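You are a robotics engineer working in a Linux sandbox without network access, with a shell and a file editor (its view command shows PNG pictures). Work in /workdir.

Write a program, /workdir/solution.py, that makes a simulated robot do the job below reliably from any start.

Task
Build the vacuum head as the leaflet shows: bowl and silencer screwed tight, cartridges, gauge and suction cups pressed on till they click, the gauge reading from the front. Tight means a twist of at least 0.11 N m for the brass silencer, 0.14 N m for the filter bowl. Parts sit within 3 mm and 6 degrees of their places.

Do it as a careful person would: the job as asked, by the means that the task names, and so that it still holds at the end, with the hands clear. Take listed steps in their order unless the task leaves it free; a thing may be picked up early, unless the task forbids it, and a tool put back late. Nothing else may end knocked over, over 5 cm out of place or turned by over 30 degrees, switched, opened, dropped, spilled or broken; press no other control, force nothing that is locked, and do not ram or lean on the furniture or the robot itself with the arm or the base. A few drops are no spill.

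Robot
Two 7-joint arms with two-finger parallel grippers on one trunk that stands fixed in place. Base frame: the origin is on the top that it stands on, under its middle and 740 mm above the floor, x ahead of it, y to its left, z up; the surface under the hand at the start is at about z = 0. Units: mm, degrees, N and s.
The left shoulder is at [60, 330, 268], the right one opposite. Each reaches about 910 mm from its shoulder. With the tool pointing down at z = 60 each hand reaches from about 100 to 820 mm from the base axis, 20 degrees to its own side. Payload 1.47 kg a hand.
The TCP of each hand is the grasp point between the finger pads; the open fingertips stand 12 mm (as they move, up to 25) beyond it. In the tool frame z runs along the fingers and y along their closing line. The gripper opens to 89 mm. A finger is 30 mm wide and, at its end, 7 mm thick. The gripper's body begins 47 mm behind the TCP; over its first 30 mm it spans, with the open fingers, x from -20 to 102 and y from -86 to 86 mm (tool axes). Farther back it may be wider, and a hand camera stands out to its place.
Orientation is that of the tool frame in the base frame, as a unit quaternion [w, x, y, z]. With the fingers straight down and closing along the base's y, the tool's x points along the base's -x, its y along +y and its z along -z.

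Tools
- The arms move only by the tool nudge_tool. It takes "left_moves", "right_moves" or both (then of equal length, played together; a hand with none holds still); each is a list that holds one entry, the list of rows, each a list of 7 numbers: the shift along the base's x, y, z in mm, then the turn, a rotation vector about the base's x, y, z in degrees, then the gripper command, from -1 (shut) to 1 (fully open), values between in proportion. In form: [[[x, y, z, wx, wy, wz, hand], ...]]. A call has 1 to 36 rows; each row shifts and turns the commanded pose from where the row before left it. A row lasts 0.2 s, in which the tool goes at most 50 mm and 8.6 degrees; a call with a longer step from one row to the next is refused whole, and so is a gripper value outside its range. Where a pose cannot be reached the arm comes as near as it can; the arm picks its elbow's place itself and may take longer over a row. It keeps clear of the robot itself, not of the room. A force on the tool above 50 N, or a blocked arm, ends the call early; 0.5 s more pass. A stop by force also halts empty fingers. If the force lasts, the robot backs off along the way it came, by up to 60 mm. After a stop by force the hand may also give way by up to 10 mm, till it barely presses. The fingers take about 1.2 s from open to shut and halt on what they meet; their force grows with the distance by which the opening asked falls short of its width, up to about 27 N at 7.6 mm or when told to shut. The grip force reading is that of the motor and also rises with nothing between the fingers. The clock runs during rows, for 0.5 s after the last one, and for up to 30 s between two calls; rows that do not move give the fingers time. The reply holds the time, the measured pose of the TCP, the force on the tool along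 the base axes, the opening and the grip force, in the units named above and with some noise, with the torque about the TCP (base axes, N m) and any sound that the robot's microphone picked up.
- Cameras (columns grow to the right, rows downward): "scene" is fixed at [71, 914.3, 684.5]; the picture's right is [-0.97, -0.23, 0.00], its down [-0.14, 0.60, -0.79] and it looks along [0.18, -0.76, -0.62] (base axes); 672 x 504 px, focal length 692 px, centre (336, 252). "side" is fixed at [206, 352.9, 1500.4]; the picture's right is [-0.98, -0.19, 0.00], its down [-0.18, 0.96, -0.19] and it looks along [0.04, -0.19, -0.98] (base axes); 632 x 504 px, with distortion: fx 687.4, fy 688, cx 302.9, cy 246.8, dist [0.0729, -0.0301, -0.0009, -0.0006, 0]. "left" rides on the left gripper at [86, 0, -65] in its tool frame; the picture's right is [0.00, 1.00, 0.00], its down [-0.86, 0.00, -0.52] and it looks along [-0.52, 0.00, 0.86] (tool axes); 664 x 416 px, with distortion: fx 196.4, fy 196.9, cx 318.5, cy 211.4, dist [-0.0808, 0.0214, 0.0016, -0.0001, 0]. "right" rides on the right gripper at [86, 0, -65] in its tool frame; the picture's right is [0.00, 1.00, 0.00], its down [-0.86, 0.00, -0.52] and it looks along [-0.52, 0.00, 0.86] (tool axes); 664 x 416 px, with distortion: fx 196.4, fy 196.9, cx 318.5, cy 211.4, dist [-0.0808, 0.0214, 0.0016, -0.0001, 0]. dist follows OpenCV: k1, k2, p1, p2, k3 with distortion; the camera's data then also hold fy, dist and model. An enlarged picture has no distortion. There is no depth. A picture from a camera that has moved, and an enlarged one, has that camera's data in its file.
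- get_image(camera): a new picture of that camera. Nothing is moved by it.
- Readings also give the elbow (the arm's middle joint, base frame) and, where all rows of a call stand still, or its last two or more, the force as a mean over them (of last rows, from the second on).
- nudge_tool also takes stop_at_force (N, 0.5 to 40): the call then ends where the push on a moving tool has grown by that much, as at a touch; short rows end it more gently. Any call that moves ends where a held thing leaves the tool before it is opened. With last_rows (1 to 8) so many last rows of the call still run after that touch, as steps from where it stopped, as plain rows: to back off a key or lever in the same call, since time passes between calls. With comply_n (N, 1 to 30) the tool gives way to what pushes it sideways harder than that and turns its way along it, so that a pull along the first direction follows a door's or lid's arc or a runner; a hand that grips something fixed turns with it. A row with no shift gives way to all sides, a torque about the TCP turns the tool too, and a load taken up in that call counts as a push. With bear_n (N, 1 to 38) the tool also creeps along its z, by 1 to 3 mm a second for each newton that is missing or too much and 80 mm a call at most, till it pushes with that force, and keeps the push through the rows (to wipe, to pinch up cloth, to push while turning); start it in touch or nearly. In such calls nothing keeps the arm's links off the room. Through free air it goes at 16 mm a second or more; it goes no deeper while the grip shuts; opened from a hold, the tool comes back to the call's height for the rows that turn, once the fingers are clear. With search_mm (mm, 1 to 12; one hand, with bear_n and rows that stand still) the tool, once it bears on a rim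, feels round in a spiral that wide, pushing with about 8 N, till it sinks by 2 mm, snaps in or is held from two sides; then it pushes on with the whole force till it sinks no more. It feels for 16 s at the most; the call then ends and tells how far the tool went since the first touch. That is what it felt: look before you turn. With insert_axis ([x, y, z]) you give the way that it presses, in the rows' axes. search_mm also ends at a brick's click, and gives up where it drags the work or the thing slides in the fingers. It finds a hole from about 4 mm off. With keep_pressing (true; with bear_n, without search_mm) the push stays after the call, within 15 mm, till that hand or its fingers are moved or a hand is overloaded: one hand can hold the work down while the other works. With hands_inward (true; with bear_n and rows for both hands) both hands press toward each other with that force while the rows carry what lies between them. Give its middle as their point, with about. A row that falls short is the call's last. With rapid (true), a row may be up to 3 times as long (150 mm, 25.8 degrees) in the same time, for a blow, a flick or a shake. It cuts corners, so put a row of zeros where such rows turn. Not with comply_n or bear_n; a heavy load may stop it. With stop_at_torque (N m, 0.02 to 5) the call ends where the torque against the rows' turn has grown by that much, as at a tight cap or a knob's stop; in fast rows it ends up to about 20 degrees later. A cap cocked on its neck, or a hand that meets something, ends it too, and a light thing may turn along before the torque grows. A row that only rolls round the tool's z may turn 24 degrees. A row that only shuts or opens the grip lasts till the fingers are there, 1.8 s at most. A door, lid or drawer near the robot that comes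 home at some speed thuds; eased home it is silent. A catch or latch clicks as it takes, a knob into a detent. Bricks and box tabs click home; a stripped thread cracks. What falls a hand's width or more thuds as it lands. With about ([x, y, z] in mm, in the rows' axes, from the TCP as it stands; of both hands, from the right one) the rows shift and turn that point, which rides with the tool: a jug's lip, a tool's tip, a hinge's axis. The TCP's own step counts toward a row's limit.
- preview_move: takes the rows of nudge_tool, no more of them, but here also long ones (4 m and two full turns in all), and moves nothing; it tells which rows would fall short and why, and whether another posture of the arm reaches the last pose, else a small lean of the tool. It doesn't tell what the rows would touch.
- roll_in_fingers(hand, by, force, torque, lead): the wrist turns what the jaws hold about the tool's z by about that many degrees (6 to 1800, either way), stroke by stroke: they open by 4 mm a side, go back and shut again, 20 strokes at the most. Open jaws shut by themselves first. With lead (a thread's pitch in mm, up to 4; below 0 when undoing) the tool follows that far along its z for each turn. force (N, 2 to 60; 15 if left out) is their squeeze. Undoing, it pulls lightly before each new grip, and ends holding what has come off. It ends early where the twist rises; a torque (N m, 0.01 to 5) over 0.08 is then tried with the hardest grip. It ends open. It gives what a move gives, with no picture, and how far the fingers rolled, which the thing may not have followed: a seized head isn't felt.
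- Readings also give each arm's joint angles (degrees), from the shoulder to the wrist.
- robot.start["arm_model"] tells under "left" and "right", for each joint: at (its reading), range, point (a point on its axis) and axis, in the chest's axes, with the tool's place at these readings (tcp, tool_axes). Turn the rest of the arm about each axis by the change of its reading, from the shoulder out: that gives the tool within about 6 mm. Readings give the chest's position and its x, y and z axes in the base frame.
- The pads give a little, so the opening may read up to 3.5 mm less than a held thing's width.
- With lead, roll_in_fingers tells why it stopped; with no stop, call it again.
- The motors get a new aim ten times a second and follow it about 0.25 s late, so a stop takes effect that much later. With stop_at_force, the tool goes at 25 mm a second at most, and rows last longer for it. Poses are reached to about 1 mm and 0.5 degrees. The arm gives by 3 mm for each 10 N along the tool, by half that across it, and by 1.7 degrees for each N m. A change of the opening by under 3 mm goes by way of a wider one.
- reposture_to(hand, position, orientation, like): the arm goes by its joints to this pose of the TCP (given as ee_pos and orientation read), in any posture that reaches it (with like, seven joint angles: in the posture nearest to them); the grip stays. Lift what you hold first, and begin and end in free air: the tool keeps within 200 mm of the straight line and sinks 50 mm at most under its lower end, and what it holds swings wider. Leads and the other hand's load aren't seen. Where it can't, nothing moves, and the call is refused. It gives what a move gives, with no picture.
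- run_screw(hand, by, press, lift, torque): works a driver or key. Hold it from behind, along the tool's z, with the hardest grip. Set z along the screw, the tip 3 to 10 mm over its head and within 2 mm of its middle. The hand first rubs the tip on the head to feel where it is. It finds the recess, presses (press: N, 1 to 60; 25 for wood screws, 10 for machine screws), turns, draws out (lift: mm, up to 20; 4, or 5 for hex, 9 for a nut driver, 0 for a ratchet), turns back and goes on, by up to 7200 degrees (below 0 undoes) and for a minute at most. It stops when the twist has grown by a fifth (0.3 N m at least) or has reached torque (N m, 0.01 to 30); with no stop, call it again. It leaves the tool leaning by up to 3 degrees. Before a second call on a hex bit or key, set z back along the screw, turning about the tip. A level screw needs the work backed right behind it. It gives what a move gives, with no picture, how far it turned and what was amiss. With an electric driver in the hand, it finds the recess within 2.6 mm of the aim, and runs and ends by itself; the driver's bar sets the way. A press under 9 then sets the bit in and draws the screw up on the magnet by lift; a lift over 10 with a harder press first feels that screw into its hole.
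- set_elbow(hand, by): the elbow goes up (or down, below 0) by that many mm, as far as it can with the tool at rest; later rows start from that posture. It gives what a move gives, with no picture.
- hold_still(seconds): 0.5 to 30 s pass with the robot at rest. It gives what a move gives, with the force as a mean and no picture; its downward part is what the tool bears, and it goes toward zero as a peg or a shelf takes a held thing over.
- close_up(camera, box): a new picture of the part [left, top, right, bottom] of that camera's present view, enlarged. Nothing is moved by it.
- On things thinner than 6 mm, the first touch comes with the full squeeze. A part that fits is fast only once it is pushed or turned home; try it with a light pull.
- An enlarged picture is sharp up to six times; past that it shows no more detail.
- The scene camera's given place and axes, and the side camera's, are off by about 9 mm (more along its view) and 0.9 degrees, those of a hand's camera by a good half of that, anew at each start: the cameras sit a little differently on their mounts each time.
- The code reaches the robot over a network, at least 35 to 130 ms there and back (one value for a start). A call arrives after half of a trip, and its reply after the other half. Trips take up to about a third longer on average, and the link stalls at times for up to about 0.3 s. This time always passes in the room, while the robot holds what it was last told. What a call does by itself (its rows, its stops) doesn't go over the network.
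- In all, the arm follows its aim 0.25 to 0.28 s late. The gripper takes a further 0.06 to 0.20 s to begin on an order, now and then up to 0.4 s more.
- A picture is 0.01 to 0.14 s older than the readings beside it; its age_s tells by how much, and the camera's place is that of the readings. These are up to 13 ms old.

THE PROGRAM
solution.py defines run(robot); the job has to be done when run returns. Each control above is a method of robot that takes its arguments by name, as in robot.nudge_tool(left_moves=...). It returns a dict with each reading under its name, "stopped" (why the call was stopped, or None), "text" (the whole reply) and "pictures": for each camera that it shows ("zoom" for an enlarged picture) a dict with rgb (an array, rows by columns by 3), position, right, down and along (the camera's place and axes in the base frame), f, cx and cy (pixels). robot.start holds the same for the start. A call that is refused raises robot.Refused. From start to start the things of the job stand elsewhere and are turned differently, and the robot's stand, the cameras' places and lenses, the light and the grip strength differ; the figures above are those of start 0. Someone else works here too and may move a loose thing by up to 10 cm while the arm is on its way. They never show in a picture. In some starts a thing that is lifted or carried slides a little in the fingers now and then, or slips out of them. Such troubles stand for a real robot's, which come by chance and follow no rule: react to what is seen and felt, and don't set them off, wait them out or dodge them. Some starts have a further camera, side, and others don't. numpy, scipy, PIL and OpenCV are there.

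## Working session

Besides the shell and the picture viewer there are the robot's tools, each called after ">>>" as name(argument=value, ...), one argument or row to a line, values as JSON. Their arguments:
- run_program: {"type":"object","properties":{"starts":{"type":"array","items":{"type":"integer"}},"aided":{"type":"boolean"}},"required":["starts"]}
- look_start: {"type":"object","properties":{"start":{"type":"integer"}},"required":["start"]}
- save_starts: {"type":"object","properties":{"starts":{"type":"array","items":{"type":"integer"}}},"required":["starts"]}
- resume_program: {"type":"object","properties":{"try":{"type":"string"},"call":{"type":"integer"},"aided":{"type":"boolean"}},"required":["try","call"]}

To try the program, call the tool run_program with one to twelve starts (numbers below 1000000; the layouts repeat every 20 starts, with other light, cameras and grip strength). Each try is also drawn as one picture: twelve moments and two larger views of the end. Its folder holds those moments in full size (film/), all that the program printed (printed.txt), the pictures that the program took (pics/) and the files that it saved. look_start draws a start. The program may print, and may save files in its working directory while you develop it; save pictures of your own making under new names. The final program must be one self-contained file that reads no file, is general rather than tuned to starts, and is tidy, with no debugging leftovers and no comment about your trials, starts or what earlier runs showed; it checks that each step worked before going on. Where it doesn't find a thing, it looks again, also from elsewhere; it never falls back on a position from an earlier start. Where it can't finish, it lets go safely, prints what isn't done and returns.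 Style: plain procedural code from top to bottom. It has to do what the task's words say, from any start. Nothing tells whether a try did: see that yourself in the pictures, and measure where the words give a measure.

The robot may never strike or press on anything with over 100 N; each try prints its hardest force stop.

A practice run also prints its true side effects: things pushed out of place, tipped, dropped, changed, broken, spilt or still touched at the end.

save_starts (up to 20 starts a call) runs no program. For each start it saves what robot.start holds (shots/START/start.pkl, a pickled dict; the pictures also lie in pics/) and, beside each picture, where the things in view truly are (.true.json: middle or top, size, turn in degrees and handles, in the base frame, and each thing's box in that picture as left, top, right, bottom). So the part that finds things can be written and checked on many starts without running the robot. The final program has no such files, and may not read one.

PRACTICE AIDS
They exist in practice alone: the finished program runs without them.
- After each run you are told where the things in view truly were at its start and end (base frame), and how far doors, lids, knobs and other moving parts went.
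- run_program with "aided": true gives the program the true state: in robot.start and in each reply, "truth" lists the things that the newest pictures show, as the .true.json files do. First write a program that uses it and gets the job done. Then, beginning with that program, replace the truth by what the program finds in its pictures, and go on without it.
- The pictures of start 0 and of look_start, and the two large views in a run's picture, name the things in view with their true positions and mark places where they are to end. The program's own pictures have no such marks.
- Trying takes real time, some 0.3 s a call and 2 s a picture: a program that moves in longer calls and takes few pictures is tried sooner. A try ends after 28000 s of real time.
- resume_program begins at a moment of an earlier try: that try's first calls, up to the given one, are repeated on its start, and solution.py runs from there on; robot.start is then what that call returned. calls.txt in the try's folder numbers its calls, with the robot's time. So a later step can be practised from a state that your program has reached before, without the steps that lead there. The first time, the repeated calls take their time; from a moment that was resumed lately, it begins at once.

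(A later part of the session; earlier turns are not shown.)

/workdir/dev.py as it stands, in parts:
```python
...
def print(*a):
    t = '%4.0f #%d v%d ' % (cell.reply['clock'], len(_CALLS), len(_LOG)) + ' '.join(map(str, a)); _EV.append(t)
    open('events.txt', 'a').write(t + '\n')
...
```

```bash
cd /workdir && wc -l solution.py && python3 -c "import ast;ast.parse(open('solution.py').read());print('ok')" && diff -rq src /tmp/src020; grep -n "open(\|pickle\|truth" solution.py | head; ls runs | tail -5
```

```text
2073 solution.py
ok
017_start417
017_start418
017_start419
018_start411
019_start300
```

>>> run_program(
  starts=[500,501,502,503,504,505,506,507,508,509,510,511],
  aided=false,
)

```text
start 500: the program ran to its end; ended at 951 s after 463 calls; force stops 0; side effects: none; picture: runs/020_start500/film.png
truly, at the start (base frame, mm): filter element middle [210.0, 363.0, 18.0], turned 31.0 degrees; orange buffer sleeve middle [120.0, 239.0, 20.0], turned -164.0 degrees; orange buffer sleeve middle [345.0, 479.0, 20.0], turned -87.0 degrees; orange buffer sleeve middle [400.0, 305.0, 20.0], turned -50.0 degrees; orange buffer sleeve middle [515.0, 383.0, 20.0], turned -85.0 degrees; tie bar middle [214.0, 236.0, 6.0], turned -127.0 degrees; tie bar middle [173.0, -147.0, 6.0], turned 153.0 degrees; ejector cartridge middle [223.0, 128.0, 26.0], turned -90.0 degrees; ejector cartridge middle [223.0, 80.0, 26.0], turned -90.0 degrees; brass silencer middle [223.0, 32.0, 34.0], turned -90.0 degrees; vacuum gauge middle [223.0, -24.0, 27.0], turned -90.0 degrees; filter bowl middle [467.0, 285.0, 22.0], turned 103.0 degrees; blue suction cup middle [275.0, -190.0, 21.0], turned -88.0 degrees; blue suction cup middle [388.0, -215.0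, 21.0], turned -104.0 degrees; blue suction cup middle [470.0, -187.0, 21.0], turned 101.0 degrees; blue suction cup middle [563.0, -272.0, 21.0], turned -41.0 degrees
truly, at the end (base frame, mm): filter element middle [398.0, 95.0, 68.0], turned 36.0 degrees; orange buffer sleeve middle [405.0, 185.0, 70.0], turned -165.0 degrees; orange buffer sleeve middle [331.0, 185.0, 70.0], turned -81.0 degrees; orange buffer sleeve middle [331.0, -85.0, 70.0], turned -55.0 degrees; orange buffer sleeve middle [405.0, -85.0, 70.0], turned -88.0 degrees; tie bar middle [368.0, 185.0, 96.0], turned -90.0 degrees; tie bar middle [368.0, -85.0, 96.0], turned 90.0 degrees; ejector cartridge middle [336.0, 118.0, 51.0], turned -76.0 degrees; ejector cartridge middle [336.0, 54.0, 51.0], turned -94.0 degrees; brass silencer middle [402.0, 15.0, 64.0], turned -90.0 degrees; vacuum gauge middle [338.0, -14.0, 55.0], turned -90.0 degrees; filter bowl middle [398.0, 95.0, 72.0], turned 102.0 degrees; blue suction cup middle [405.0, 185.0, 124.0], turned -92.0 degrees; blue suction cup middle [331.0, 185.0, 124.0], turned -104.0 degrees; blue suction cup middle [405.0, -85.0, 124.0], turned 106.0 degrees; blue suction cup middle [331.0, -85.0, 124.0], turned -39.0 degrees
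the vacuum head is built

start 501: the program ran to its end; ended at 896 s after 447 calls; force stops 0; side effects: none; picture: runs/020_start501/film.png
truly, at the start (base frame, mm): filter element middle [264.0, 178.0, 18.0], turned 165.0 degrees; orange buffer sleeve middle [251.0, 329.0, 20.0], turned 51.0 degrees; orange buffer sleeve middle [412.0, 406.0, 20.0], turned -141.0 degrees; orange buffer sleeve middle [280.0, 90.0, 20.0], turned -3.0 degrees; orange buffer sleeve middle [369.0, 535.0, 20.0], turned 9.0 degrees; tie bar middle [129.0, 177.0, 6.0], turned 20.0 degrees; tie bar middle [124.0, -45.0, 6.0], turned 96.0 degrees; ejector cartridge middle [223.0, 178.0, 26.0], turned -90.0 degrees; ejector cartridge middle [223.0, 130.0, 26.0], turned -90.0 degrees; brass silencer middle [223.0, 82.0, 34.0], turned -90.0 degrees; vacuum gauge middle [223.0, 26.0, 27.0], turned -90.0 degrees; filter bowl middle [447.0, 501.0, 22.0], turned 176.0 degrees; blue suction cup middle [368.0, -155.0, 21.0], turned 141.0 degrees; blue suction cup middle [318.0, -230.0, 21.0], turned -58.0 degrees; blue suction cup middle [441.0, -144.0, 21.0], turned -91.0 degrees; blue suction cup middle [409.0, -230.0, 21.0], turned 107.0 degrees
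truly, at the end (base frame, mm): filter element middle [398.0, 145.0, 68.0], turned 161.0 degrees; orange buffer sleeve middle [331.0, 235.0, 70.0], turned 56.0 degrees; orange buffer sleeve middle [331.0, -35.0, 70.0], turned -135.0 degrees; orange buffer sleeve middle [405.0, 235.0, 70.0], turned 2.0 degrees; orange buffer sleeve middle [405.0, -35.0, 70.0], turned 4.0 degrees; tie bar middle [368.0, -35.0, 96.0], turned 90.0 degrees; tie bar middle [368.0, 235.0, 96.0], turned 90.0 degrees; ejector cartridge middle [336.0, 168.0, 51.0], turned -75.0 degrees; ejector cartridge middle [336.0, 104.0, 51.0], turned -88.0 degrees; brass silencer middle [402.0, 65.0, 64.0], turned -86.0 degrees; vacuum gauge middle [338.0, 36.0, 55.0], turned -90.0 degrees; filter bowl middle [398.0, 145.0, 72.0], turned 177.0 degrees; blue suction cup middle [331.0, 235.0, 124.0], turned 146.0 degrees; blue suction cup middle [405.0, -35.0, 124.0], turned -54.0 degrees; blue suction cup middle [405.0, 235.0, 124.0], turned -84.0 degrees; blue suction cup middle [331.0, -35.0, 124.0], turned 114.0 degrees
the vacuum head is built

start 502: the program ran to its end; ended at 954 s after 453 calls; force stops 0; side effects: none; picture: runs/020_start502/film.png
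truly, at the start (base frame, mm): filter element middle [513.0, 576.0, 18.0], turned 149.0 degrees; orange buffer sleeve middle [473.0, 439.0, 20.0], turned -170.0 degrees; orange buffer sleeve middle [578.0, 595.0, 20.0], turned -140.0 degrees; orange buffer sleeve middle [286.0, 348.0, 20.0], turned 13.0 degrees; orange buffer sleeve middle [489.0, 375.0, 20.0], turned -154.0 degrees; tie bar middle [121.0, 548.0, 6.0], turned 31.0 degrees; tie bar middle [481.0, 192.0, 6.0], turned 17.0 degrees; ejector cartridge middle [240.0, 362.0, 26.0], turned -166.0 degrees; ejector cartridge middle [223.0, 280.0, 26.0], turned -90.0 degrees; brass silencer middle [223.0, 232.0, 34.0], turned -90.0 degrees; vacuum gauge middle [223.0, 176.0, 27.0], turned -90.0 degrees; filter bowl middle [448.0, 541.0, 22.0], turned 48.0 degrees; blue suction cup middle [223.0, 29.0, 21.0], turned -110.0 degrees; blue suction cup middle [270.0, -65.0, 21.0], turned -61.0 degrees; blue suction cup middle [385.0, 5.0, 21.0], turned -60.0 degrees; blue suction cup middle [565.0, -49.0, 21.0], turned -78.0 degrees
truly, at the end (base frame, mm): filter element middle [398.0, 295.0, 68.0], turned 147.0 degrees; orange buffer sleeve middle [405.0, 115.0, 70.0], turned -166.0 degrees; orange buffer sleeve middle [331.0, 385.0, 70.0], turned -141.0 degrees; orange buffer sleeve middle [405.0, 385.0, 70.0], turned 16.0 degrees; orange buffer sleeve middle [331.0, 115.0, 70.0], turned -151.0 degrees; tie bar middle [368.0, 385.0, 96.0], turned -90.0 degrees; tie bar middle [368.0, 115.0, 96.0], turned -90.0 degrees; ejector cartridge middle [336.0, 254.0, 51.0], turned 121.0 degrees; ejector cartridge middle [336.0, 318.0, 51.0], turned -119.0 degrees; brass silencer middle [402.0, 215.0, 64.0],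 turned -87.0 degrees; vacuum gauge middle [338.0, 186.0, 55.0], turned -91.0 degrees; filter bowl middle [398.0, 295.0, 72.0], turned 55.0 degrees; blue suction cup middle [331.0, 115.0, 124.0], turned -105.0 degrees; blue suction cup middle [331.0, 385.0, 124.0], turned -60.0 degrees; blue suction cup middle [405.0, 385.0, 124.0], turned -65.0 degrees; blue suction cup middle [405.0, 115.0, 124.0], turned -77.0 degrees
the vacuum head is built

start 503: the program ran to its end; ended at 924 s after 457 calls; force stops 0; side effects: none; picture: runs/020_start503/film.png
truly, at the start (base frame, mm): filter element middle [468.0, 101.0, 18.0], turned -107.0 degrees; orange buffer sleeve middle [481.0, -25.0, 20.0], turned 0.0 degrees; orange buffer sleeve middle [270.0, 90.0, 20.0], turned 102.0 degrees; orange buffer sleeve middle [273.0, 266.0, 20.0], turned -157.0 degrees; orange buffer sleeve middle [157.0, 122.0, 20.0], turned -105.0 degrees; tie bar middle [320.0, 394.0, 6.0], turned 101.0 degrees; tie bar middle [127.0, -84.0, 6.0], turned 125.0 degrees; ejector cartridge middle [223.0, 78.0, 26.0], turned -90.0 degrees; ejector cartridge middle [223.0, 30.0, 26.0], turned -90.0 degrees; brass silencer middle [223.0, -18.0, 34.0], turned -90.0 degrees; vacuum gauge middle [223.0, -74.0, 27.0], turned -90.0 degrees; filter bowl middle [480.0, 291.0, 22.0], turned -114.0 degrees; blue suction cup middle [267.0, -240.0, 21.0], turned -74.0 degrees; blue suction cup middle [375.0, -348.0, 21.0], turned -86.0 degrees; blue suction cup middle [463.0, -218.0, 21.0], turned -67.0 degrees; blue suction cup middle [446.0, -339.0, 21.0], turned -60.0 degrees
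truly, at the end (base frame, mm): filter element middle [398.0, 45.0, 68.0], turned -82.0 degrees; orange buffer sleeve middle [331.0, -135.0, 70.0], turned 5.0 degrees; orange buffer sleeve middle [405.0, 135.0, 70.0], turned 99.0 degrees; orange buffer sleeve middle [331.0, 135.0, 70.0], turned -151.0 degrees; orange buffer sleeve middle [405.0, -135.0, 70.0], turned -97.0 degrees; tie bar middle [368.0, -135.0, 96.0], turned 90.0 degrees; tie bar middle [368.0, 135.0, 96.0], turned 90.0 degrees; ejector cartridge middle [336.0, 4.0, 51.0], turned -94.0 degrees; ejector cartridge middle [336.0, 68.0, 51.0], turned -78.0 degrees; brass silencer middle [402.0, -35.0, 64.0], turned -87.0 degrees; vacuum gauge middle [338.0, -64.0, 55.0], turned -91.0 degrees; filter bowl middle [398.0, 45.0, 72.0], turned -115.0 degrees; blue suction cup middle [405.0, 135.0, 124.0], turned -73.0 degrees; blue suction cup middle [331.0, -135.0, 124.0], turned -89.0 degrees; blue suction cup middle [331.0, 135.0, 124.0], turned -63.0 degrees; blue suction cup middle [405.0, -135.0, 124.0], turned -56.0 degrees
retrying: the sleeve has moved
the vacuum head is built

start 504: the program ran to its end; ended at 915 s after 443 calls; force stops 0; side effects: none; picture: runs/020_start504/film.png
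truly, at the start (base frame, mm): filter element middle [527.0, 76.0, 18.0], turned -19.0 degrees; orange buffer sleeve middle [489.0, 401.0, 20.0], turned -177.0 degrees; orange buffer sleeve middle [332.0, 315.0, 20.0], turned 173.0 degrees; orange buffer sleeve middle [403.0, 295.0, 20.0], turned -77.0 degrees; orange buffer sleeve middle [309.0, 228.0, 20.0], turned -129.0 degrees; tie bar middle [242.0, 304.0, 6.0], turned 92.0 degrees; tie bar middle [326.0, -249.0, 6.0], turned 179.0 degrees; ejector cartridge middle [273.0, 128.0, 26.0], turned -90.0 degrees; ejector cartridge middle [273.0, 80.0, 26.0], turned -90.0 degrees; brass silencer middle [273.0, 32.0, 34.0], turned -90.0 degrees; vacuum gauge middle [273.0, -24.0, 27.0], turned -90.0 degrees; filter bowl middle [470.0, 345.0, 22.0], turned -69.0 degrees; blue suction cup middle [415.0, -206.0, 21.0], turned -63.0 degrees; blue suction cup middle [405.0, -306.0, 21.0], turned -98.0 degrees; blue suction cup middle [495.0, -213.0, 21.0], turned -88.0 degrees; blue suction cup middle [509.0, -300.0, 21.0], turned -58.0 degrees
truly, at the end (base frame, mm): filter element middle [448.0, 95.0, 68.0], turned -18.0 degrees; orange buffer sleeve middle [381.0, -85.0, 70.0], turned -169.0 degrees; orange buffer sleeve middle [455.0, 185.0, 70.0], turned 171.0 degrees; orange buffer sleeve middle [381.0, 185.0, 70.0], turned -78.0 degrees; orange buffer sleeve middle [455.0, -85.0, 70.0], turned -122.0 degrees; tie bar middle [417.0, -85.0, 96.0], turned 90.0 degrees; tie bar middle [418.0, 185.0, 96.0], turned -90.0 degrees; ejector cartridge middle [386.0, 118.0, 51.0], turned -77.0 degrees; ejector cartridge middle [386.0, 54.0, 51.0], turned -90.0 degrees; brass silencer middle [452.0, 15.0, 64.0],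 turned -81.0 degrees; vacuum gauge middle [388.0, -14.0, 55.0], turned -90.0 degrees; filter bowl middle [448.0, 95.0, 72.0], turned -66.0 degrees; blue suction cup middle [455.0, 185.0, 124.0], turned -63.0 degrees; blue suction cup middle [381.0, -85.0, 124.0], turned -93.0 degrees; blue suction cup middle [381.0, 185.0, 124.0], turned -93.0 degrees; blue suction cup middle [455.0, -85.0, 124.0], turned -58.0 degrees
the vacuum head is built

start 505: the program ran to its end; ended at 919 s after 448 calls; force stops 0; side effects: none; picture: runs/020_start505/film.png
truly, at the start (base frame, mm): filter element middle [170.0, -13.0, 18.0], turned 147.0 degrees; orange buffer sleeve middle [459.0, 171.0, 20.0], turned -113.0 degrees; orange buffer sleeve middle [291.0, 237.0, 20.0], turned 62.0 degrees; orange buffer sleeve middle [247.0, 161.0, 20.0], turned -176.0 degrees; orange buffer sleeve middle [335.0, 70.0, 20.0], turned 43.0 degrees; tie bar middle [516.0, 180.0, 6.0], turned 13.0 degrees; tie bar middle [208.0, -331.0, 6.0], turned -109.0 degrees; ejector cartridge middle [273.0, 28.0, 26.0], turned -90.0 degrees; ejector cartridge middle [273.0, -20.0, 26.0], turned -90.0 degrees; brass silencer middle [273.0, -68.0, 34.0], turned -90.0 degrees; vacuum gauge middle [252.0, -225.0, 23.0], turned 139.0 degrees; filter bowl middle [408.0, 288.0, 22.0], turned -62.0 degrees; blue suction cup middle [420.0, -283.0, 21.0], turned -74.0 degrees; blue suction cup middle [420.0, -417.0, 21.0], turned -83.0 degrees; blue suction cup middle [512.0, -296.0, 21.0], turned 126.0 degrees; blue suction cup middle [540.0, -403.0, 21.0], turned -83.0 degrees
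truly, at the end (base frame, mm): filter element middle [448.0, -5.0, 68.0], turned 149.0 degrees; orange buffer sleeve middle [381.0, -185.0, 70.0], turned -110.0 degrees; orange buffer sleeve middle [381.0, 85.0, 70.0], turned 62.0 degrees; orange buffer sleeve middle [455.0, -185.0, 70.0], turned -175.0 degrees; orange buffer sleeve middle [455.0, 85.0, 70.0], turned 50.0 degrees; tie bar middle [418.0, 85.0, 96.0], turned 91.0 degrees; tie bar middle [418.0, -185.0, 96.0], turned -90.0 degrees; ejector cartridge middle [386.0, 18.0, 51.0], turned -75.0 degrees; ejector cartridge middle [386.0, -46.0, 51.0], turned -94.0 degrees; brass silencer middle [452.0, -85.0, 64.0], turned -80.0 degrees; vacuum gauge middle [388.0, -114.0, 55.0], turned -90.0 degrees; filter bowl middle [448.0, -5.0, 72.0], turned -59.0 degrees; blue suction cup middle [455.0, -185.0, 124.0], turned -81.0 degrees; blue suction cup middle [381.0, -185.0, 124.0], turned -82.0 degrees; blue suction cup middle [455.0, 85.0, 124.0], turned 126.0 degrees; blue suction cup middle [381.0, 85.0, 124.0], turned -82.0 degrees
retrying: the sleeve has moved
the vacuum head is built

start 506: the program ran to its end; ended at 968 s after 450 calls; force stops 0; side effects: none; picture: runs/020_start506/film.png
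truly, at the start (base frame, mm): filter element middle [477.0, 129.0, 18.0], turned 108.0 degrees; orange buffer sleeve middle [284.0, 39.0, 20.0], turned -33.0 degrees; orange buffer sleeve middle [409.0, 293.0, 20.0], turned -136.0 degrees; orange buffer sleeve middle [537.0, 318.0, 20.0], turned -161.0 degrees; orange buffer sleeve middle [316.0, 207.0, 20.0], turned 68.0 degrees; tie bar middle [198.0, 238.0, 6.0], turned 114.0 degrees; tie bar middle [120.0, -61.0, 6.0], turned -72.0 degrees; ejector cartridge middle [223.0, 28.0, 26.0], turned -90.0 degrees; ejector cartridge middle [223.0, -20.0, 26.0], turned -90.0 degrees; brass silencer middle [223.0, -68.0, 34.0], turned -90.0 degrees; vacuum gauge middle [193.0, -183.0, 23.0], turned -127.0 degrees; filter bowl middle [417.0, 191.0, 22.0], turned -93.0 degrees; blue suction cup middle [322.0, -289.0, 21.0], turned -84.0 degrees; blue suction cup middle [302.0, -402.0, 21.0], turned -177.0 degrees; blue suction cup middle [397.0, -282.0, 21.0], turned -87.0 degrees; blue suction cup middle [544.0, -320.0, 21.0], turned -69.0 degrees
truly, at the end (base frame, mm): filter element middle [398.0, -5.0, 68.0], turned 105.0 degrees; orange buffer sleeve middle [405.0, 85.0, 70.0], turned -65.0 degrees; orange buffer sleeve middle [331.0, 85.0, 70.0], turned -129.0 degrees; orange buffer sleeve middle [405.0, -185.0, 70.0], turned -159.0 degrees; orange buffer sleeve middle [331.0, -185.0, 70.0], turned 74.0 degrees; tie bar middle [368.0, 85.0, 96.0], turned 90.0 degrees; tie bar middle [368.0, -185.0, 96.0], turned 90.0 degrees; ejector cartridge middle [336.0, 18.0, 51.0], turned -76.0 degrees; ejector cartridge middle [336.0, -46.0, 51.0], turned -81.0 degrees; brass silencer middle [402.0, -85.0, 64.0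], turned -81.0 degrees; vacuum gauge middle [338.0, -114.0, 55.0], turned -90.0 degrees; filter bowl middle [398.0, -5.0, 72.0], turned -90.0 degrees; blue suction cup middle [405.0, -185.0, 124.0], turned -84.0 degrees; blue suction cup middle [331.0, -185.0, 124.0], turned -177.0 degrees; blue suction cup middle [331.0, 85.0, 124.0], turned -94.0 degrees; blue suction cup middle [405.0, 85.0, 124.0], turned -71.0 degrees
the vacuum head is built

start 507: the program ran to its end; ended at 933 s after 447 calls; force stops 0; side effects: none; picture: runs/020_start507/film.png
truly, at the start (base frame, mm): filter element middle [351.0, 429.0, 18.0], turned -86.0 degrees; orange buffer sleeve middle [329.0, 288.0, 20.0], turned 23.0 degrees; orange buffer sleeve middle [471.0, 144.0, 20.0], turned 17.0 degrees; orange buffer sleeve middle [230.0, 400.0, 20.0], turned 84.0 degrees; orange buffer sleeve middle [243.0, 272.0, 20.0], turned 123.0 degrees; tie bar middle [112.0, 61.0, 6.0], turned -104.0 degrees; tie bar middle [228.0, -219.0, 6.0], turned 89.0 degrees; ejector cartridge middle [170.0, 181.0, 22.0], turned -7.0 degrees; ejector cartridge middle [223.0, 80.0, 26.0], turned -90.0 degrees; brass silencer middle [223.0, 32.0, 34.0], turned -90.0 degrees; vacuum gauge middle [223.0, -24.0, 27.0], turned -90.0 degrees; filter bowl middle [375.0, 350.0, 22.0], turned -42.0 degrees; blue suction cup middle [219.0, -119.0, 21.0], turned 140.0 degrees; blue suction cup middle [316.0, -337.0, 21.0], turned -7.0 degrees; blue suction cup middle [470.0, -129.0, 21.0], turned -93.0 degrees; blue suction cup middle [406.0, -282.0, 21.0], turned 49.0 degrees
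truly, at the end (base frame, mm): filter element middle [398.0, 95.0, 68.0], turned -83.0 degrees; orange buffer sleeve middle [331.0, 185.0, 70.0], turned 29.0 degrees; orange buffer sleeve middle [331.0, -85.0, 70.0], turned 17.0 degrees; orange buffer sleeve middle [405.0, 185.0, 70.0], turned 86.0 degrees; orange buffer sleeve middle [405.0, -85.0, 70.0], turned 116.0 degrees; tie bar middle [368.0, -85.0, 96.0], turned 90.0 degrees; tie bar middle [368.0, 185.0, 96.0], turned 90.0 degrees; ejector cartridge middle [336.0, 118.0, 51.0], turned -45.0 degrees; ejector cartridge middle [336.0, 54.0, 51.0], turned -94.0 degrees; brass silencer middle [402.0, 15.0, 64.0], turned -87.0 degrees; vacuum gauge middle [338.0, -14.0, 55.0], turned -90.0 degrees; filter bowl middle [398.0, 95.0, 72.0], turned -74.0 degrees; blue suction cup middle [331.0, 185.0, 124.0], turned 138.0 degrees; blue suction cup middle [331.0, -85.0, 124.0], turned -7.0 degrees; blue suction cup middle [405.0, 185.0, 124.0], turned -100.0 degrees; blue suction cup middle [405.0, -85.0, 124.0], turned 49.0 degrees
the vacuum head is built

start 508: the program ran to its end; ended at 1036 s after 501 calls; force stops 0; side effects: none; picture: runs/020_start508/film.png
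truly, at the start (base frame, mm): filter element middle [232.0, 349.0, 18.0], turned 141.0 degrees; orange buffer sleeve middle [515.0, 249.0, 20.0], turned 99.0 degrees; orange buffer sleeve middle [518.0, 200.0, 20.0], turned 100.0 degrees; orange buffer sleeve middle [541.0, -34.0, 20.0], turned 171.0 degrees; orange buffer sleeve middle [599.0, 262.0, 20.0], turned 0.0 degrees; tie bar middle [349.0, 268.0, 6.0], turned 66.0 degrees; tie bar middle [287.0, -396.0, 6.0], turned 100.0 degrees; ejector cartridge middle [273.0, 78.0, 26.0], turned -90.0 degrees; ejector cartridge middle [273.0, 30.0, 26.0], turned -90.0 degrees; brass silencer middle [273.0, -18.0, 34.0], turned -90.0 degrees; vacuum gauge middle [273.0, -74.0, 27.0], turned -90.0 degrees; filter bowl middle [484.0, 327.0, 22.0], turned -50.0 degrees; blue suction cup middle [286.0, -264.0, 21.0], turned -128.0 degrees; blue suction cup middle [367.0, -321.0, 21.0], turned -92.0 degrees; blue suction cup middle [524.0, -216.0, 21.0], turned -84.0 degrees; blue suction cup middle [419.0, -250.0, 21.0], turned 65.0 degrees
truly, at the end (base frame, mm): filter element middle [448.0, 45.0, 68.0], turned 145.0 degrees; orange buffer sleeve middle [455.0, -135.0, 70.0], turned 105.0 degrees; orange buffer sleeve middle [455.0, 134.0, 70.0], turned -140.0 degrees; orange buffer sleeve middle [381.0, -135.0, 70.0], turned 165.0 degrees; orange buffer sleeve middle [381.0, 135.0, 70.0], turned -29.0 degrees; tie bar middle [418.0, 135.0, 96.0], turned 91.0 degrees; tie bar middle [418.0, -135.0, 96.0], turned 90.0 degrees; ejector cartridge middle [386.0, 68.0, 51.0], turned -76.0 degrees; ejector cartridge middle [386.0, 3.0, 51.0], turned -82.0 degrees; brass silencer middle [452.0, -35.0, 64.0], turned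 -89.0 degrees; vacuum gauge middle [388.0, -64.0, 55.0], turned -89.0 degrees; filter bowl middle [448.0, 45.0, 72.0], turned -47.0 degrees; blue suction cup middle [381.0, -135.0, 124.0], turned -121.0 degrees; blue suction cup middle [455.0, -135.0, 124.0], turned -91.0 degrees; blue suction cup middle [455.0, 135.0, 124.0], turned -78.0 degrees; blue suction cup middle [381.0, 135.0, 124.0], turned 66.0 degrees
retrying: the left arm was stopped: stopped in row 9 (left hand): the held thing left the tool; the commanded pose is now the measured one
the vacuum head is built

start 509: the program ran to its end; ended at 899 s after 430 calls; force stops 0; side effects: none; picture: runs/020_start509/film.png
truly, at the start (base frame, mm): filter element middle [408.0, 270.0, 18.0], turned -158.0 degrees; orange buffer sleeve middle [164.0, 310.0, 20.0], turned 44.0 degrees; orange buffer sleeve middle [513.0, 292.0, 20.0], turned -30.0 degrees; orange buffer sleeve middle [381.0, 360.0, 20.0], turned -84.0 degrees; orange buffer sleeve middle [531.0, 231.0, 20.0], turned 85.0 degrees; tie bar middle [200.0, 155.0, 6.0], turned 166.0 degrees; tie bar middle [165.0, -20.0, 6.0], turned -49.0 degrees; ejector cartridge middle [273.0, 78.0, 26.0], turned -90.0 degrees; ejector cartridge middle [273.0, 30.0, 26.0], turned -90.0 degrees; brass silencer middle [273.0, -18.0, 34.0], turned -90.0 degrees; vacuum gauge middle [273.0, -74.0, 27.0], turned -90.0 degrees; filter bowl middle [504.0, 437.0, 22.0], turned 158.0 degrees; blue suction cup middle [390.0, -232.0, 21.0], turned -90.0 degrees; blue suction cup middle [415.0, -338.0, 21.0], turned -54.0 degrees; blue suction cup middle [568.0, -214.0, 21.0], turned -79.0 degrees; blue suction cup middle [499.0,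 -271.0, 21.0], turned -129.0 degrees
truly, at the end (base frame, mm): filter element middle [448.0, 45.0, 68.0], turned -153.0 degrees; orange buffer sleeve middle [455.0, 135.0, 70.0], turned 34.0 degrees; orange buffer sleeve middle [455.0, -135.0, 70.0], turned -23.0 degrees; orange buffer sleeve middle [381.0, 135.0, 70.0], turned -90.0 degrees; orange buffer sleeve middle [381.0, -135.0, 70.0], turned 82.0 degrees; tie bar middle [418.0, 135.0, 96.0], turned 90.0 degrees; tie bar middle [418.0, -135.0, 96.0], turned -90.0 degrees; ejector cartridge middle [386.0, 68.0, 51.0], turned -75.0 degrees; ejector cartridge middle [386.0, 4.0, 51.0], turned -93.0 degrees; brass silencer middle [452.0, -35.0, 64.0], turned -84.0 degrees; vacuum gauge middle [388.0, -64.0, 55.0], turned -90.0 degrees; filter bowl middle [448.0, 45.0, 72.0], turned 161.0 degrees; blue suction cup middle [455.0, -135.0, 124.0], turned -93.0 degrees; blue suction cup middle [381.0, -135.0, 124.0], turned -48.0 degrees; blue suction cup middle [455.0, 135.0, 124.0], turned -86.0 degrees; blue suction cup middle [381.0, 135.0, 124.0], turned -123.0 degrees
the vacuum head is built

start 510: the program ran to its end; ended at 914 s after 431 calls; force stops 0; side effects: none; picture: runs/020_start510/film.png
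truly, at the start (base frame, mm): filter element middle [431.0, 298.0, 18.0], turned -148.0 degrees; orange buffer sleeve middle [564.0, 348.0, 20.0], turned 112.0 degrees; orange buffer sleeve middle [544.0, -68.0, 20.0], turned -107.0 degrees; orange buffer sleeve middle [536.0, 51.0, 20.0], turned 117.0 degrees; orange buffer sleeve middle [362.0, 402.0, 20.0], turned 47.0 degrees; tie bar middle [198.0, -64.0, 6.0], turned 170.0 degrees; tie bar middle [301.0, -278.0, 6.0], turned -43.0 degrees; ejector cartridge middle [273.0, 78.0, 26.0], turned -90.0 degrees; ejector cartridge middle [273.0, 30.0, 26.0], turned -90.0 degrees; brass silencer middle [273.0, -18.0, 34.0], turned -90.0 degrees; vacuum gauge middle [273.0, -74.0, 27.0], turned -90.0 degrees; filter bowl middle [508.0, 118.0, 22.0], turned 96.0 degrees; blue suction cup middle [425.0, -239.0, 21.0], turned -100.0 degrees; blue suction cup middle [400.0, -312.0, 21.0], turned -94.0 degrees; blue suction cup middle [559.0, -231.0, 21.0], turned -107.0 degrees; blue suction cup middle [569.0, -325.0, 21.0], turned -113.0 degrees
truly, at the end (base frame, mm): filter element middle [448.0, 45.0, 68.0], turned -146.0 degrees; orange buffer sleeve middle [381.0, 135.0, 70.0], turned 109.0 degrees; orange buffer sleeve middle [455.0, -135.0, 70.0], turned -105.0 degrees; orange buffer sleeve middle [381.0, -135.0, 70.0], turned 115.0 degrees; orange buffer sleeve middle [455.0, 135.0, 70.0], turned 46.0 degrees; tie bar middle [418.0, 135.0, 96.0], turned -90.0 degrees; tie bar middle [418.0, -135.0, 96.0], turned -90.0 degrees; ejector cartridge middle [386.0, 68.0, 51.0], turned -79.0 degrees; ejector cartridge middle [386.0, 4.0, 51.0], turned -99.0 degrees; brass silencer middle [452.0, -35.0, 64.0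], turned -87.0 degrees; vacuum gauge middle [388.0, -64.0, 55.0], turned -90.0 degrees; filter bowl middle [448.0, 45.0, 72.0], turned 87.0 degrees; blue suction cup middle [455.0, -135.0, 124.0], turned -102.0 degrees; blue suction cup middle [381.0, -135.0, 124.0], turned -92.0 degrees; blue suction cup middle [455.0, 135.0, 124.0], turned -111.0 degrees; blue suction cup middle [381.0, 135.0, 124.0], turned -111.0 degrees
the vacuum head is built

start 511: the program ran to its end; ended at 978 s after 473 calls; force stops 0; side effects: none; picture: runs/020_start511/film.png
truly, at the start (base frame, mm): filter element middle [318.0, 109.0, 18.0], turned -116.0 degrees; orange buffer sleeve middle [559.0, 414.0, 20.0], turned 159.0 degrees; orange buffer sleeve middle [647.0, 294.0, 20.0], turned -116.0 degrees; orange buffer sleeve middle [502.0, -68.0, 20.0], turned 93.0 degrees; orange buffer sleeve middle [231.0, 195.0, 20.0], turned 93.0 degrees; tie bar middle [174.0, 22.0, 6.0], turned 164.0 degrees; tie bar middle [252.0, -347.0, 6.0], turned 15.0 degrees; ejector cartridge middle [281.0, 105.0, 10.0], turned 10.0 degrees; ejector cartridge middle [273.0, -20.0, 26.0], turned -90.0 degrees; brass silencer middle [273.0, -68.0, 34.0], turned -90.0 degrees; vacuum gauge middle [273.0, -124.0, 27.0], turned -90.0 degrees; filter bowl middle [439.0, 290.0, 22.0], turned 135.0 degrees; blue suction cup middle [310.0, -235.0, 21.0], turned -92.0 degrees; blue suction cup middle [422.0, -299.0, 21.0], turned 137.0 degrees; blue suction cup middle [611.0, -295.0, 21.0], turned 97.0 degrees; blue suction cup middle [525.0, -351.0, 21.0], turned -102.0 degrees
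truly, at the end (base frame, mm): filter element middle [448.0, -5.0, 68.0], turned -121.0 degrees; orange buffer sleeve middle [381.0, 85.0, 70.0], turned 165.0 degrees; orange buffer sleeve middle [381.0, -185.0, 70.0], turned -120.0 degrees; orange buffer sleeve middle [455.0, 85.0, 70.0], turned 140.0 degrees; orange buffer sleeve middle [455.0, -185.0, 70.0], turned 98.0 degrees; tie bar middle [418.0, 85.0, 96.0], turned 90.0 degrees; tie bar middle [418.0, -185.0, 96.0], turned 90.0 degrees; ejector cartridge middle [386.0, -46.0, 51.0], turned 3.0 degrees; ejector cartridge middle [386.0, 18.0, 51.0], turned -82.0 degrees; brass silencer middle [452.0, -85.0, 64.0], turned -87.0 degrees; vacuum gauge middle [388.0, -114.0, 55.0], turned -90.0 degrees; filter bowl middle [448.0, -5.0, 72.0], turned 138.0 degrees; blue suction cup middle [455.0, 85.0, 124.0], turned -89.0 degrees; blue suction cup middle [381.0, -185.0, 124.0], turned 136.0 degrees; blue suction cup middle [455.0, -185.0, 124.0], turned 99.0 degrees; blue suction cup middle [381.0, 85.0, 124.0], turned -103.0 degrees
retrying: the suction cup has moved
the vacuum head is built
```

```bash
cd /workdir && ls runs/020_start500 && for d in runs/020_start5*; do echo "== $d"; cat $d/printed.txt; done; head -30 runs/020_start500/calls.txt | cut -c1-260
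```

```text
calls.txt
film
film.png
pics
printed.txt
solution.py
== runs/020_start500
the vacuum head is built
== runs/020_start501
the vacuum head is built
== runs/020_start502
the vacuum head is built
== runs/020_start503
retrying: the sleeve has moved
the vacuum head is built
== runs/020_start504
the vacuum head is built
== runs/020_start505
retrying: the sleeve has moved
the vacuum head is built
== runs/020_start506
the vacuum head is built
== runs/020_start507
the vacuum head is built
== runs/020_start508
retrying: the left arm was stopped: stopped in row 9 (left hand): the held thing left the tool; the commanded pose is now the measured one
the vacuum head is built
== runs/020_start509
the vacuum head is built
== runs/020_start510
the vacuum head is built
== runs/020_start511
retrying: the suction cup has moved
the vacuum head is built
1 0.1 s preview_move
2 7.5 s nudge_tool
3 7.7 s preview_move
4 15.3 s nudge_tool
5 17.1 s nudge_tool
6 17.2 s close_up
7 17.3 s preview_move
8 21.7 s nudge_tool
9 21.8 s close_up
10 21.9 s preview_move
11 25.9 s nudge_tool
12 26.0 s close_up
13 26.1 s preview_move
14 30.1 s nudge_tool
15 30.2 s close_up
16 30.6 s preview_move
17 38.2 s nudge_tool
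18 40.0 s nudge_tool
19 40.1 s close_up
20 40.3 s preview_move
21 42.7 s nudge_tool
22 42.8 s close_up
23 42.9 s preview_move
24 46.1 s nudge_tool
25 47.8 s set_elbow
26 47.9 s preview_move
27 52.7 s nudge_tool
28 52.8 s close_up
29 52.9 s preview_move
30 57.1 s nudge_tool
```

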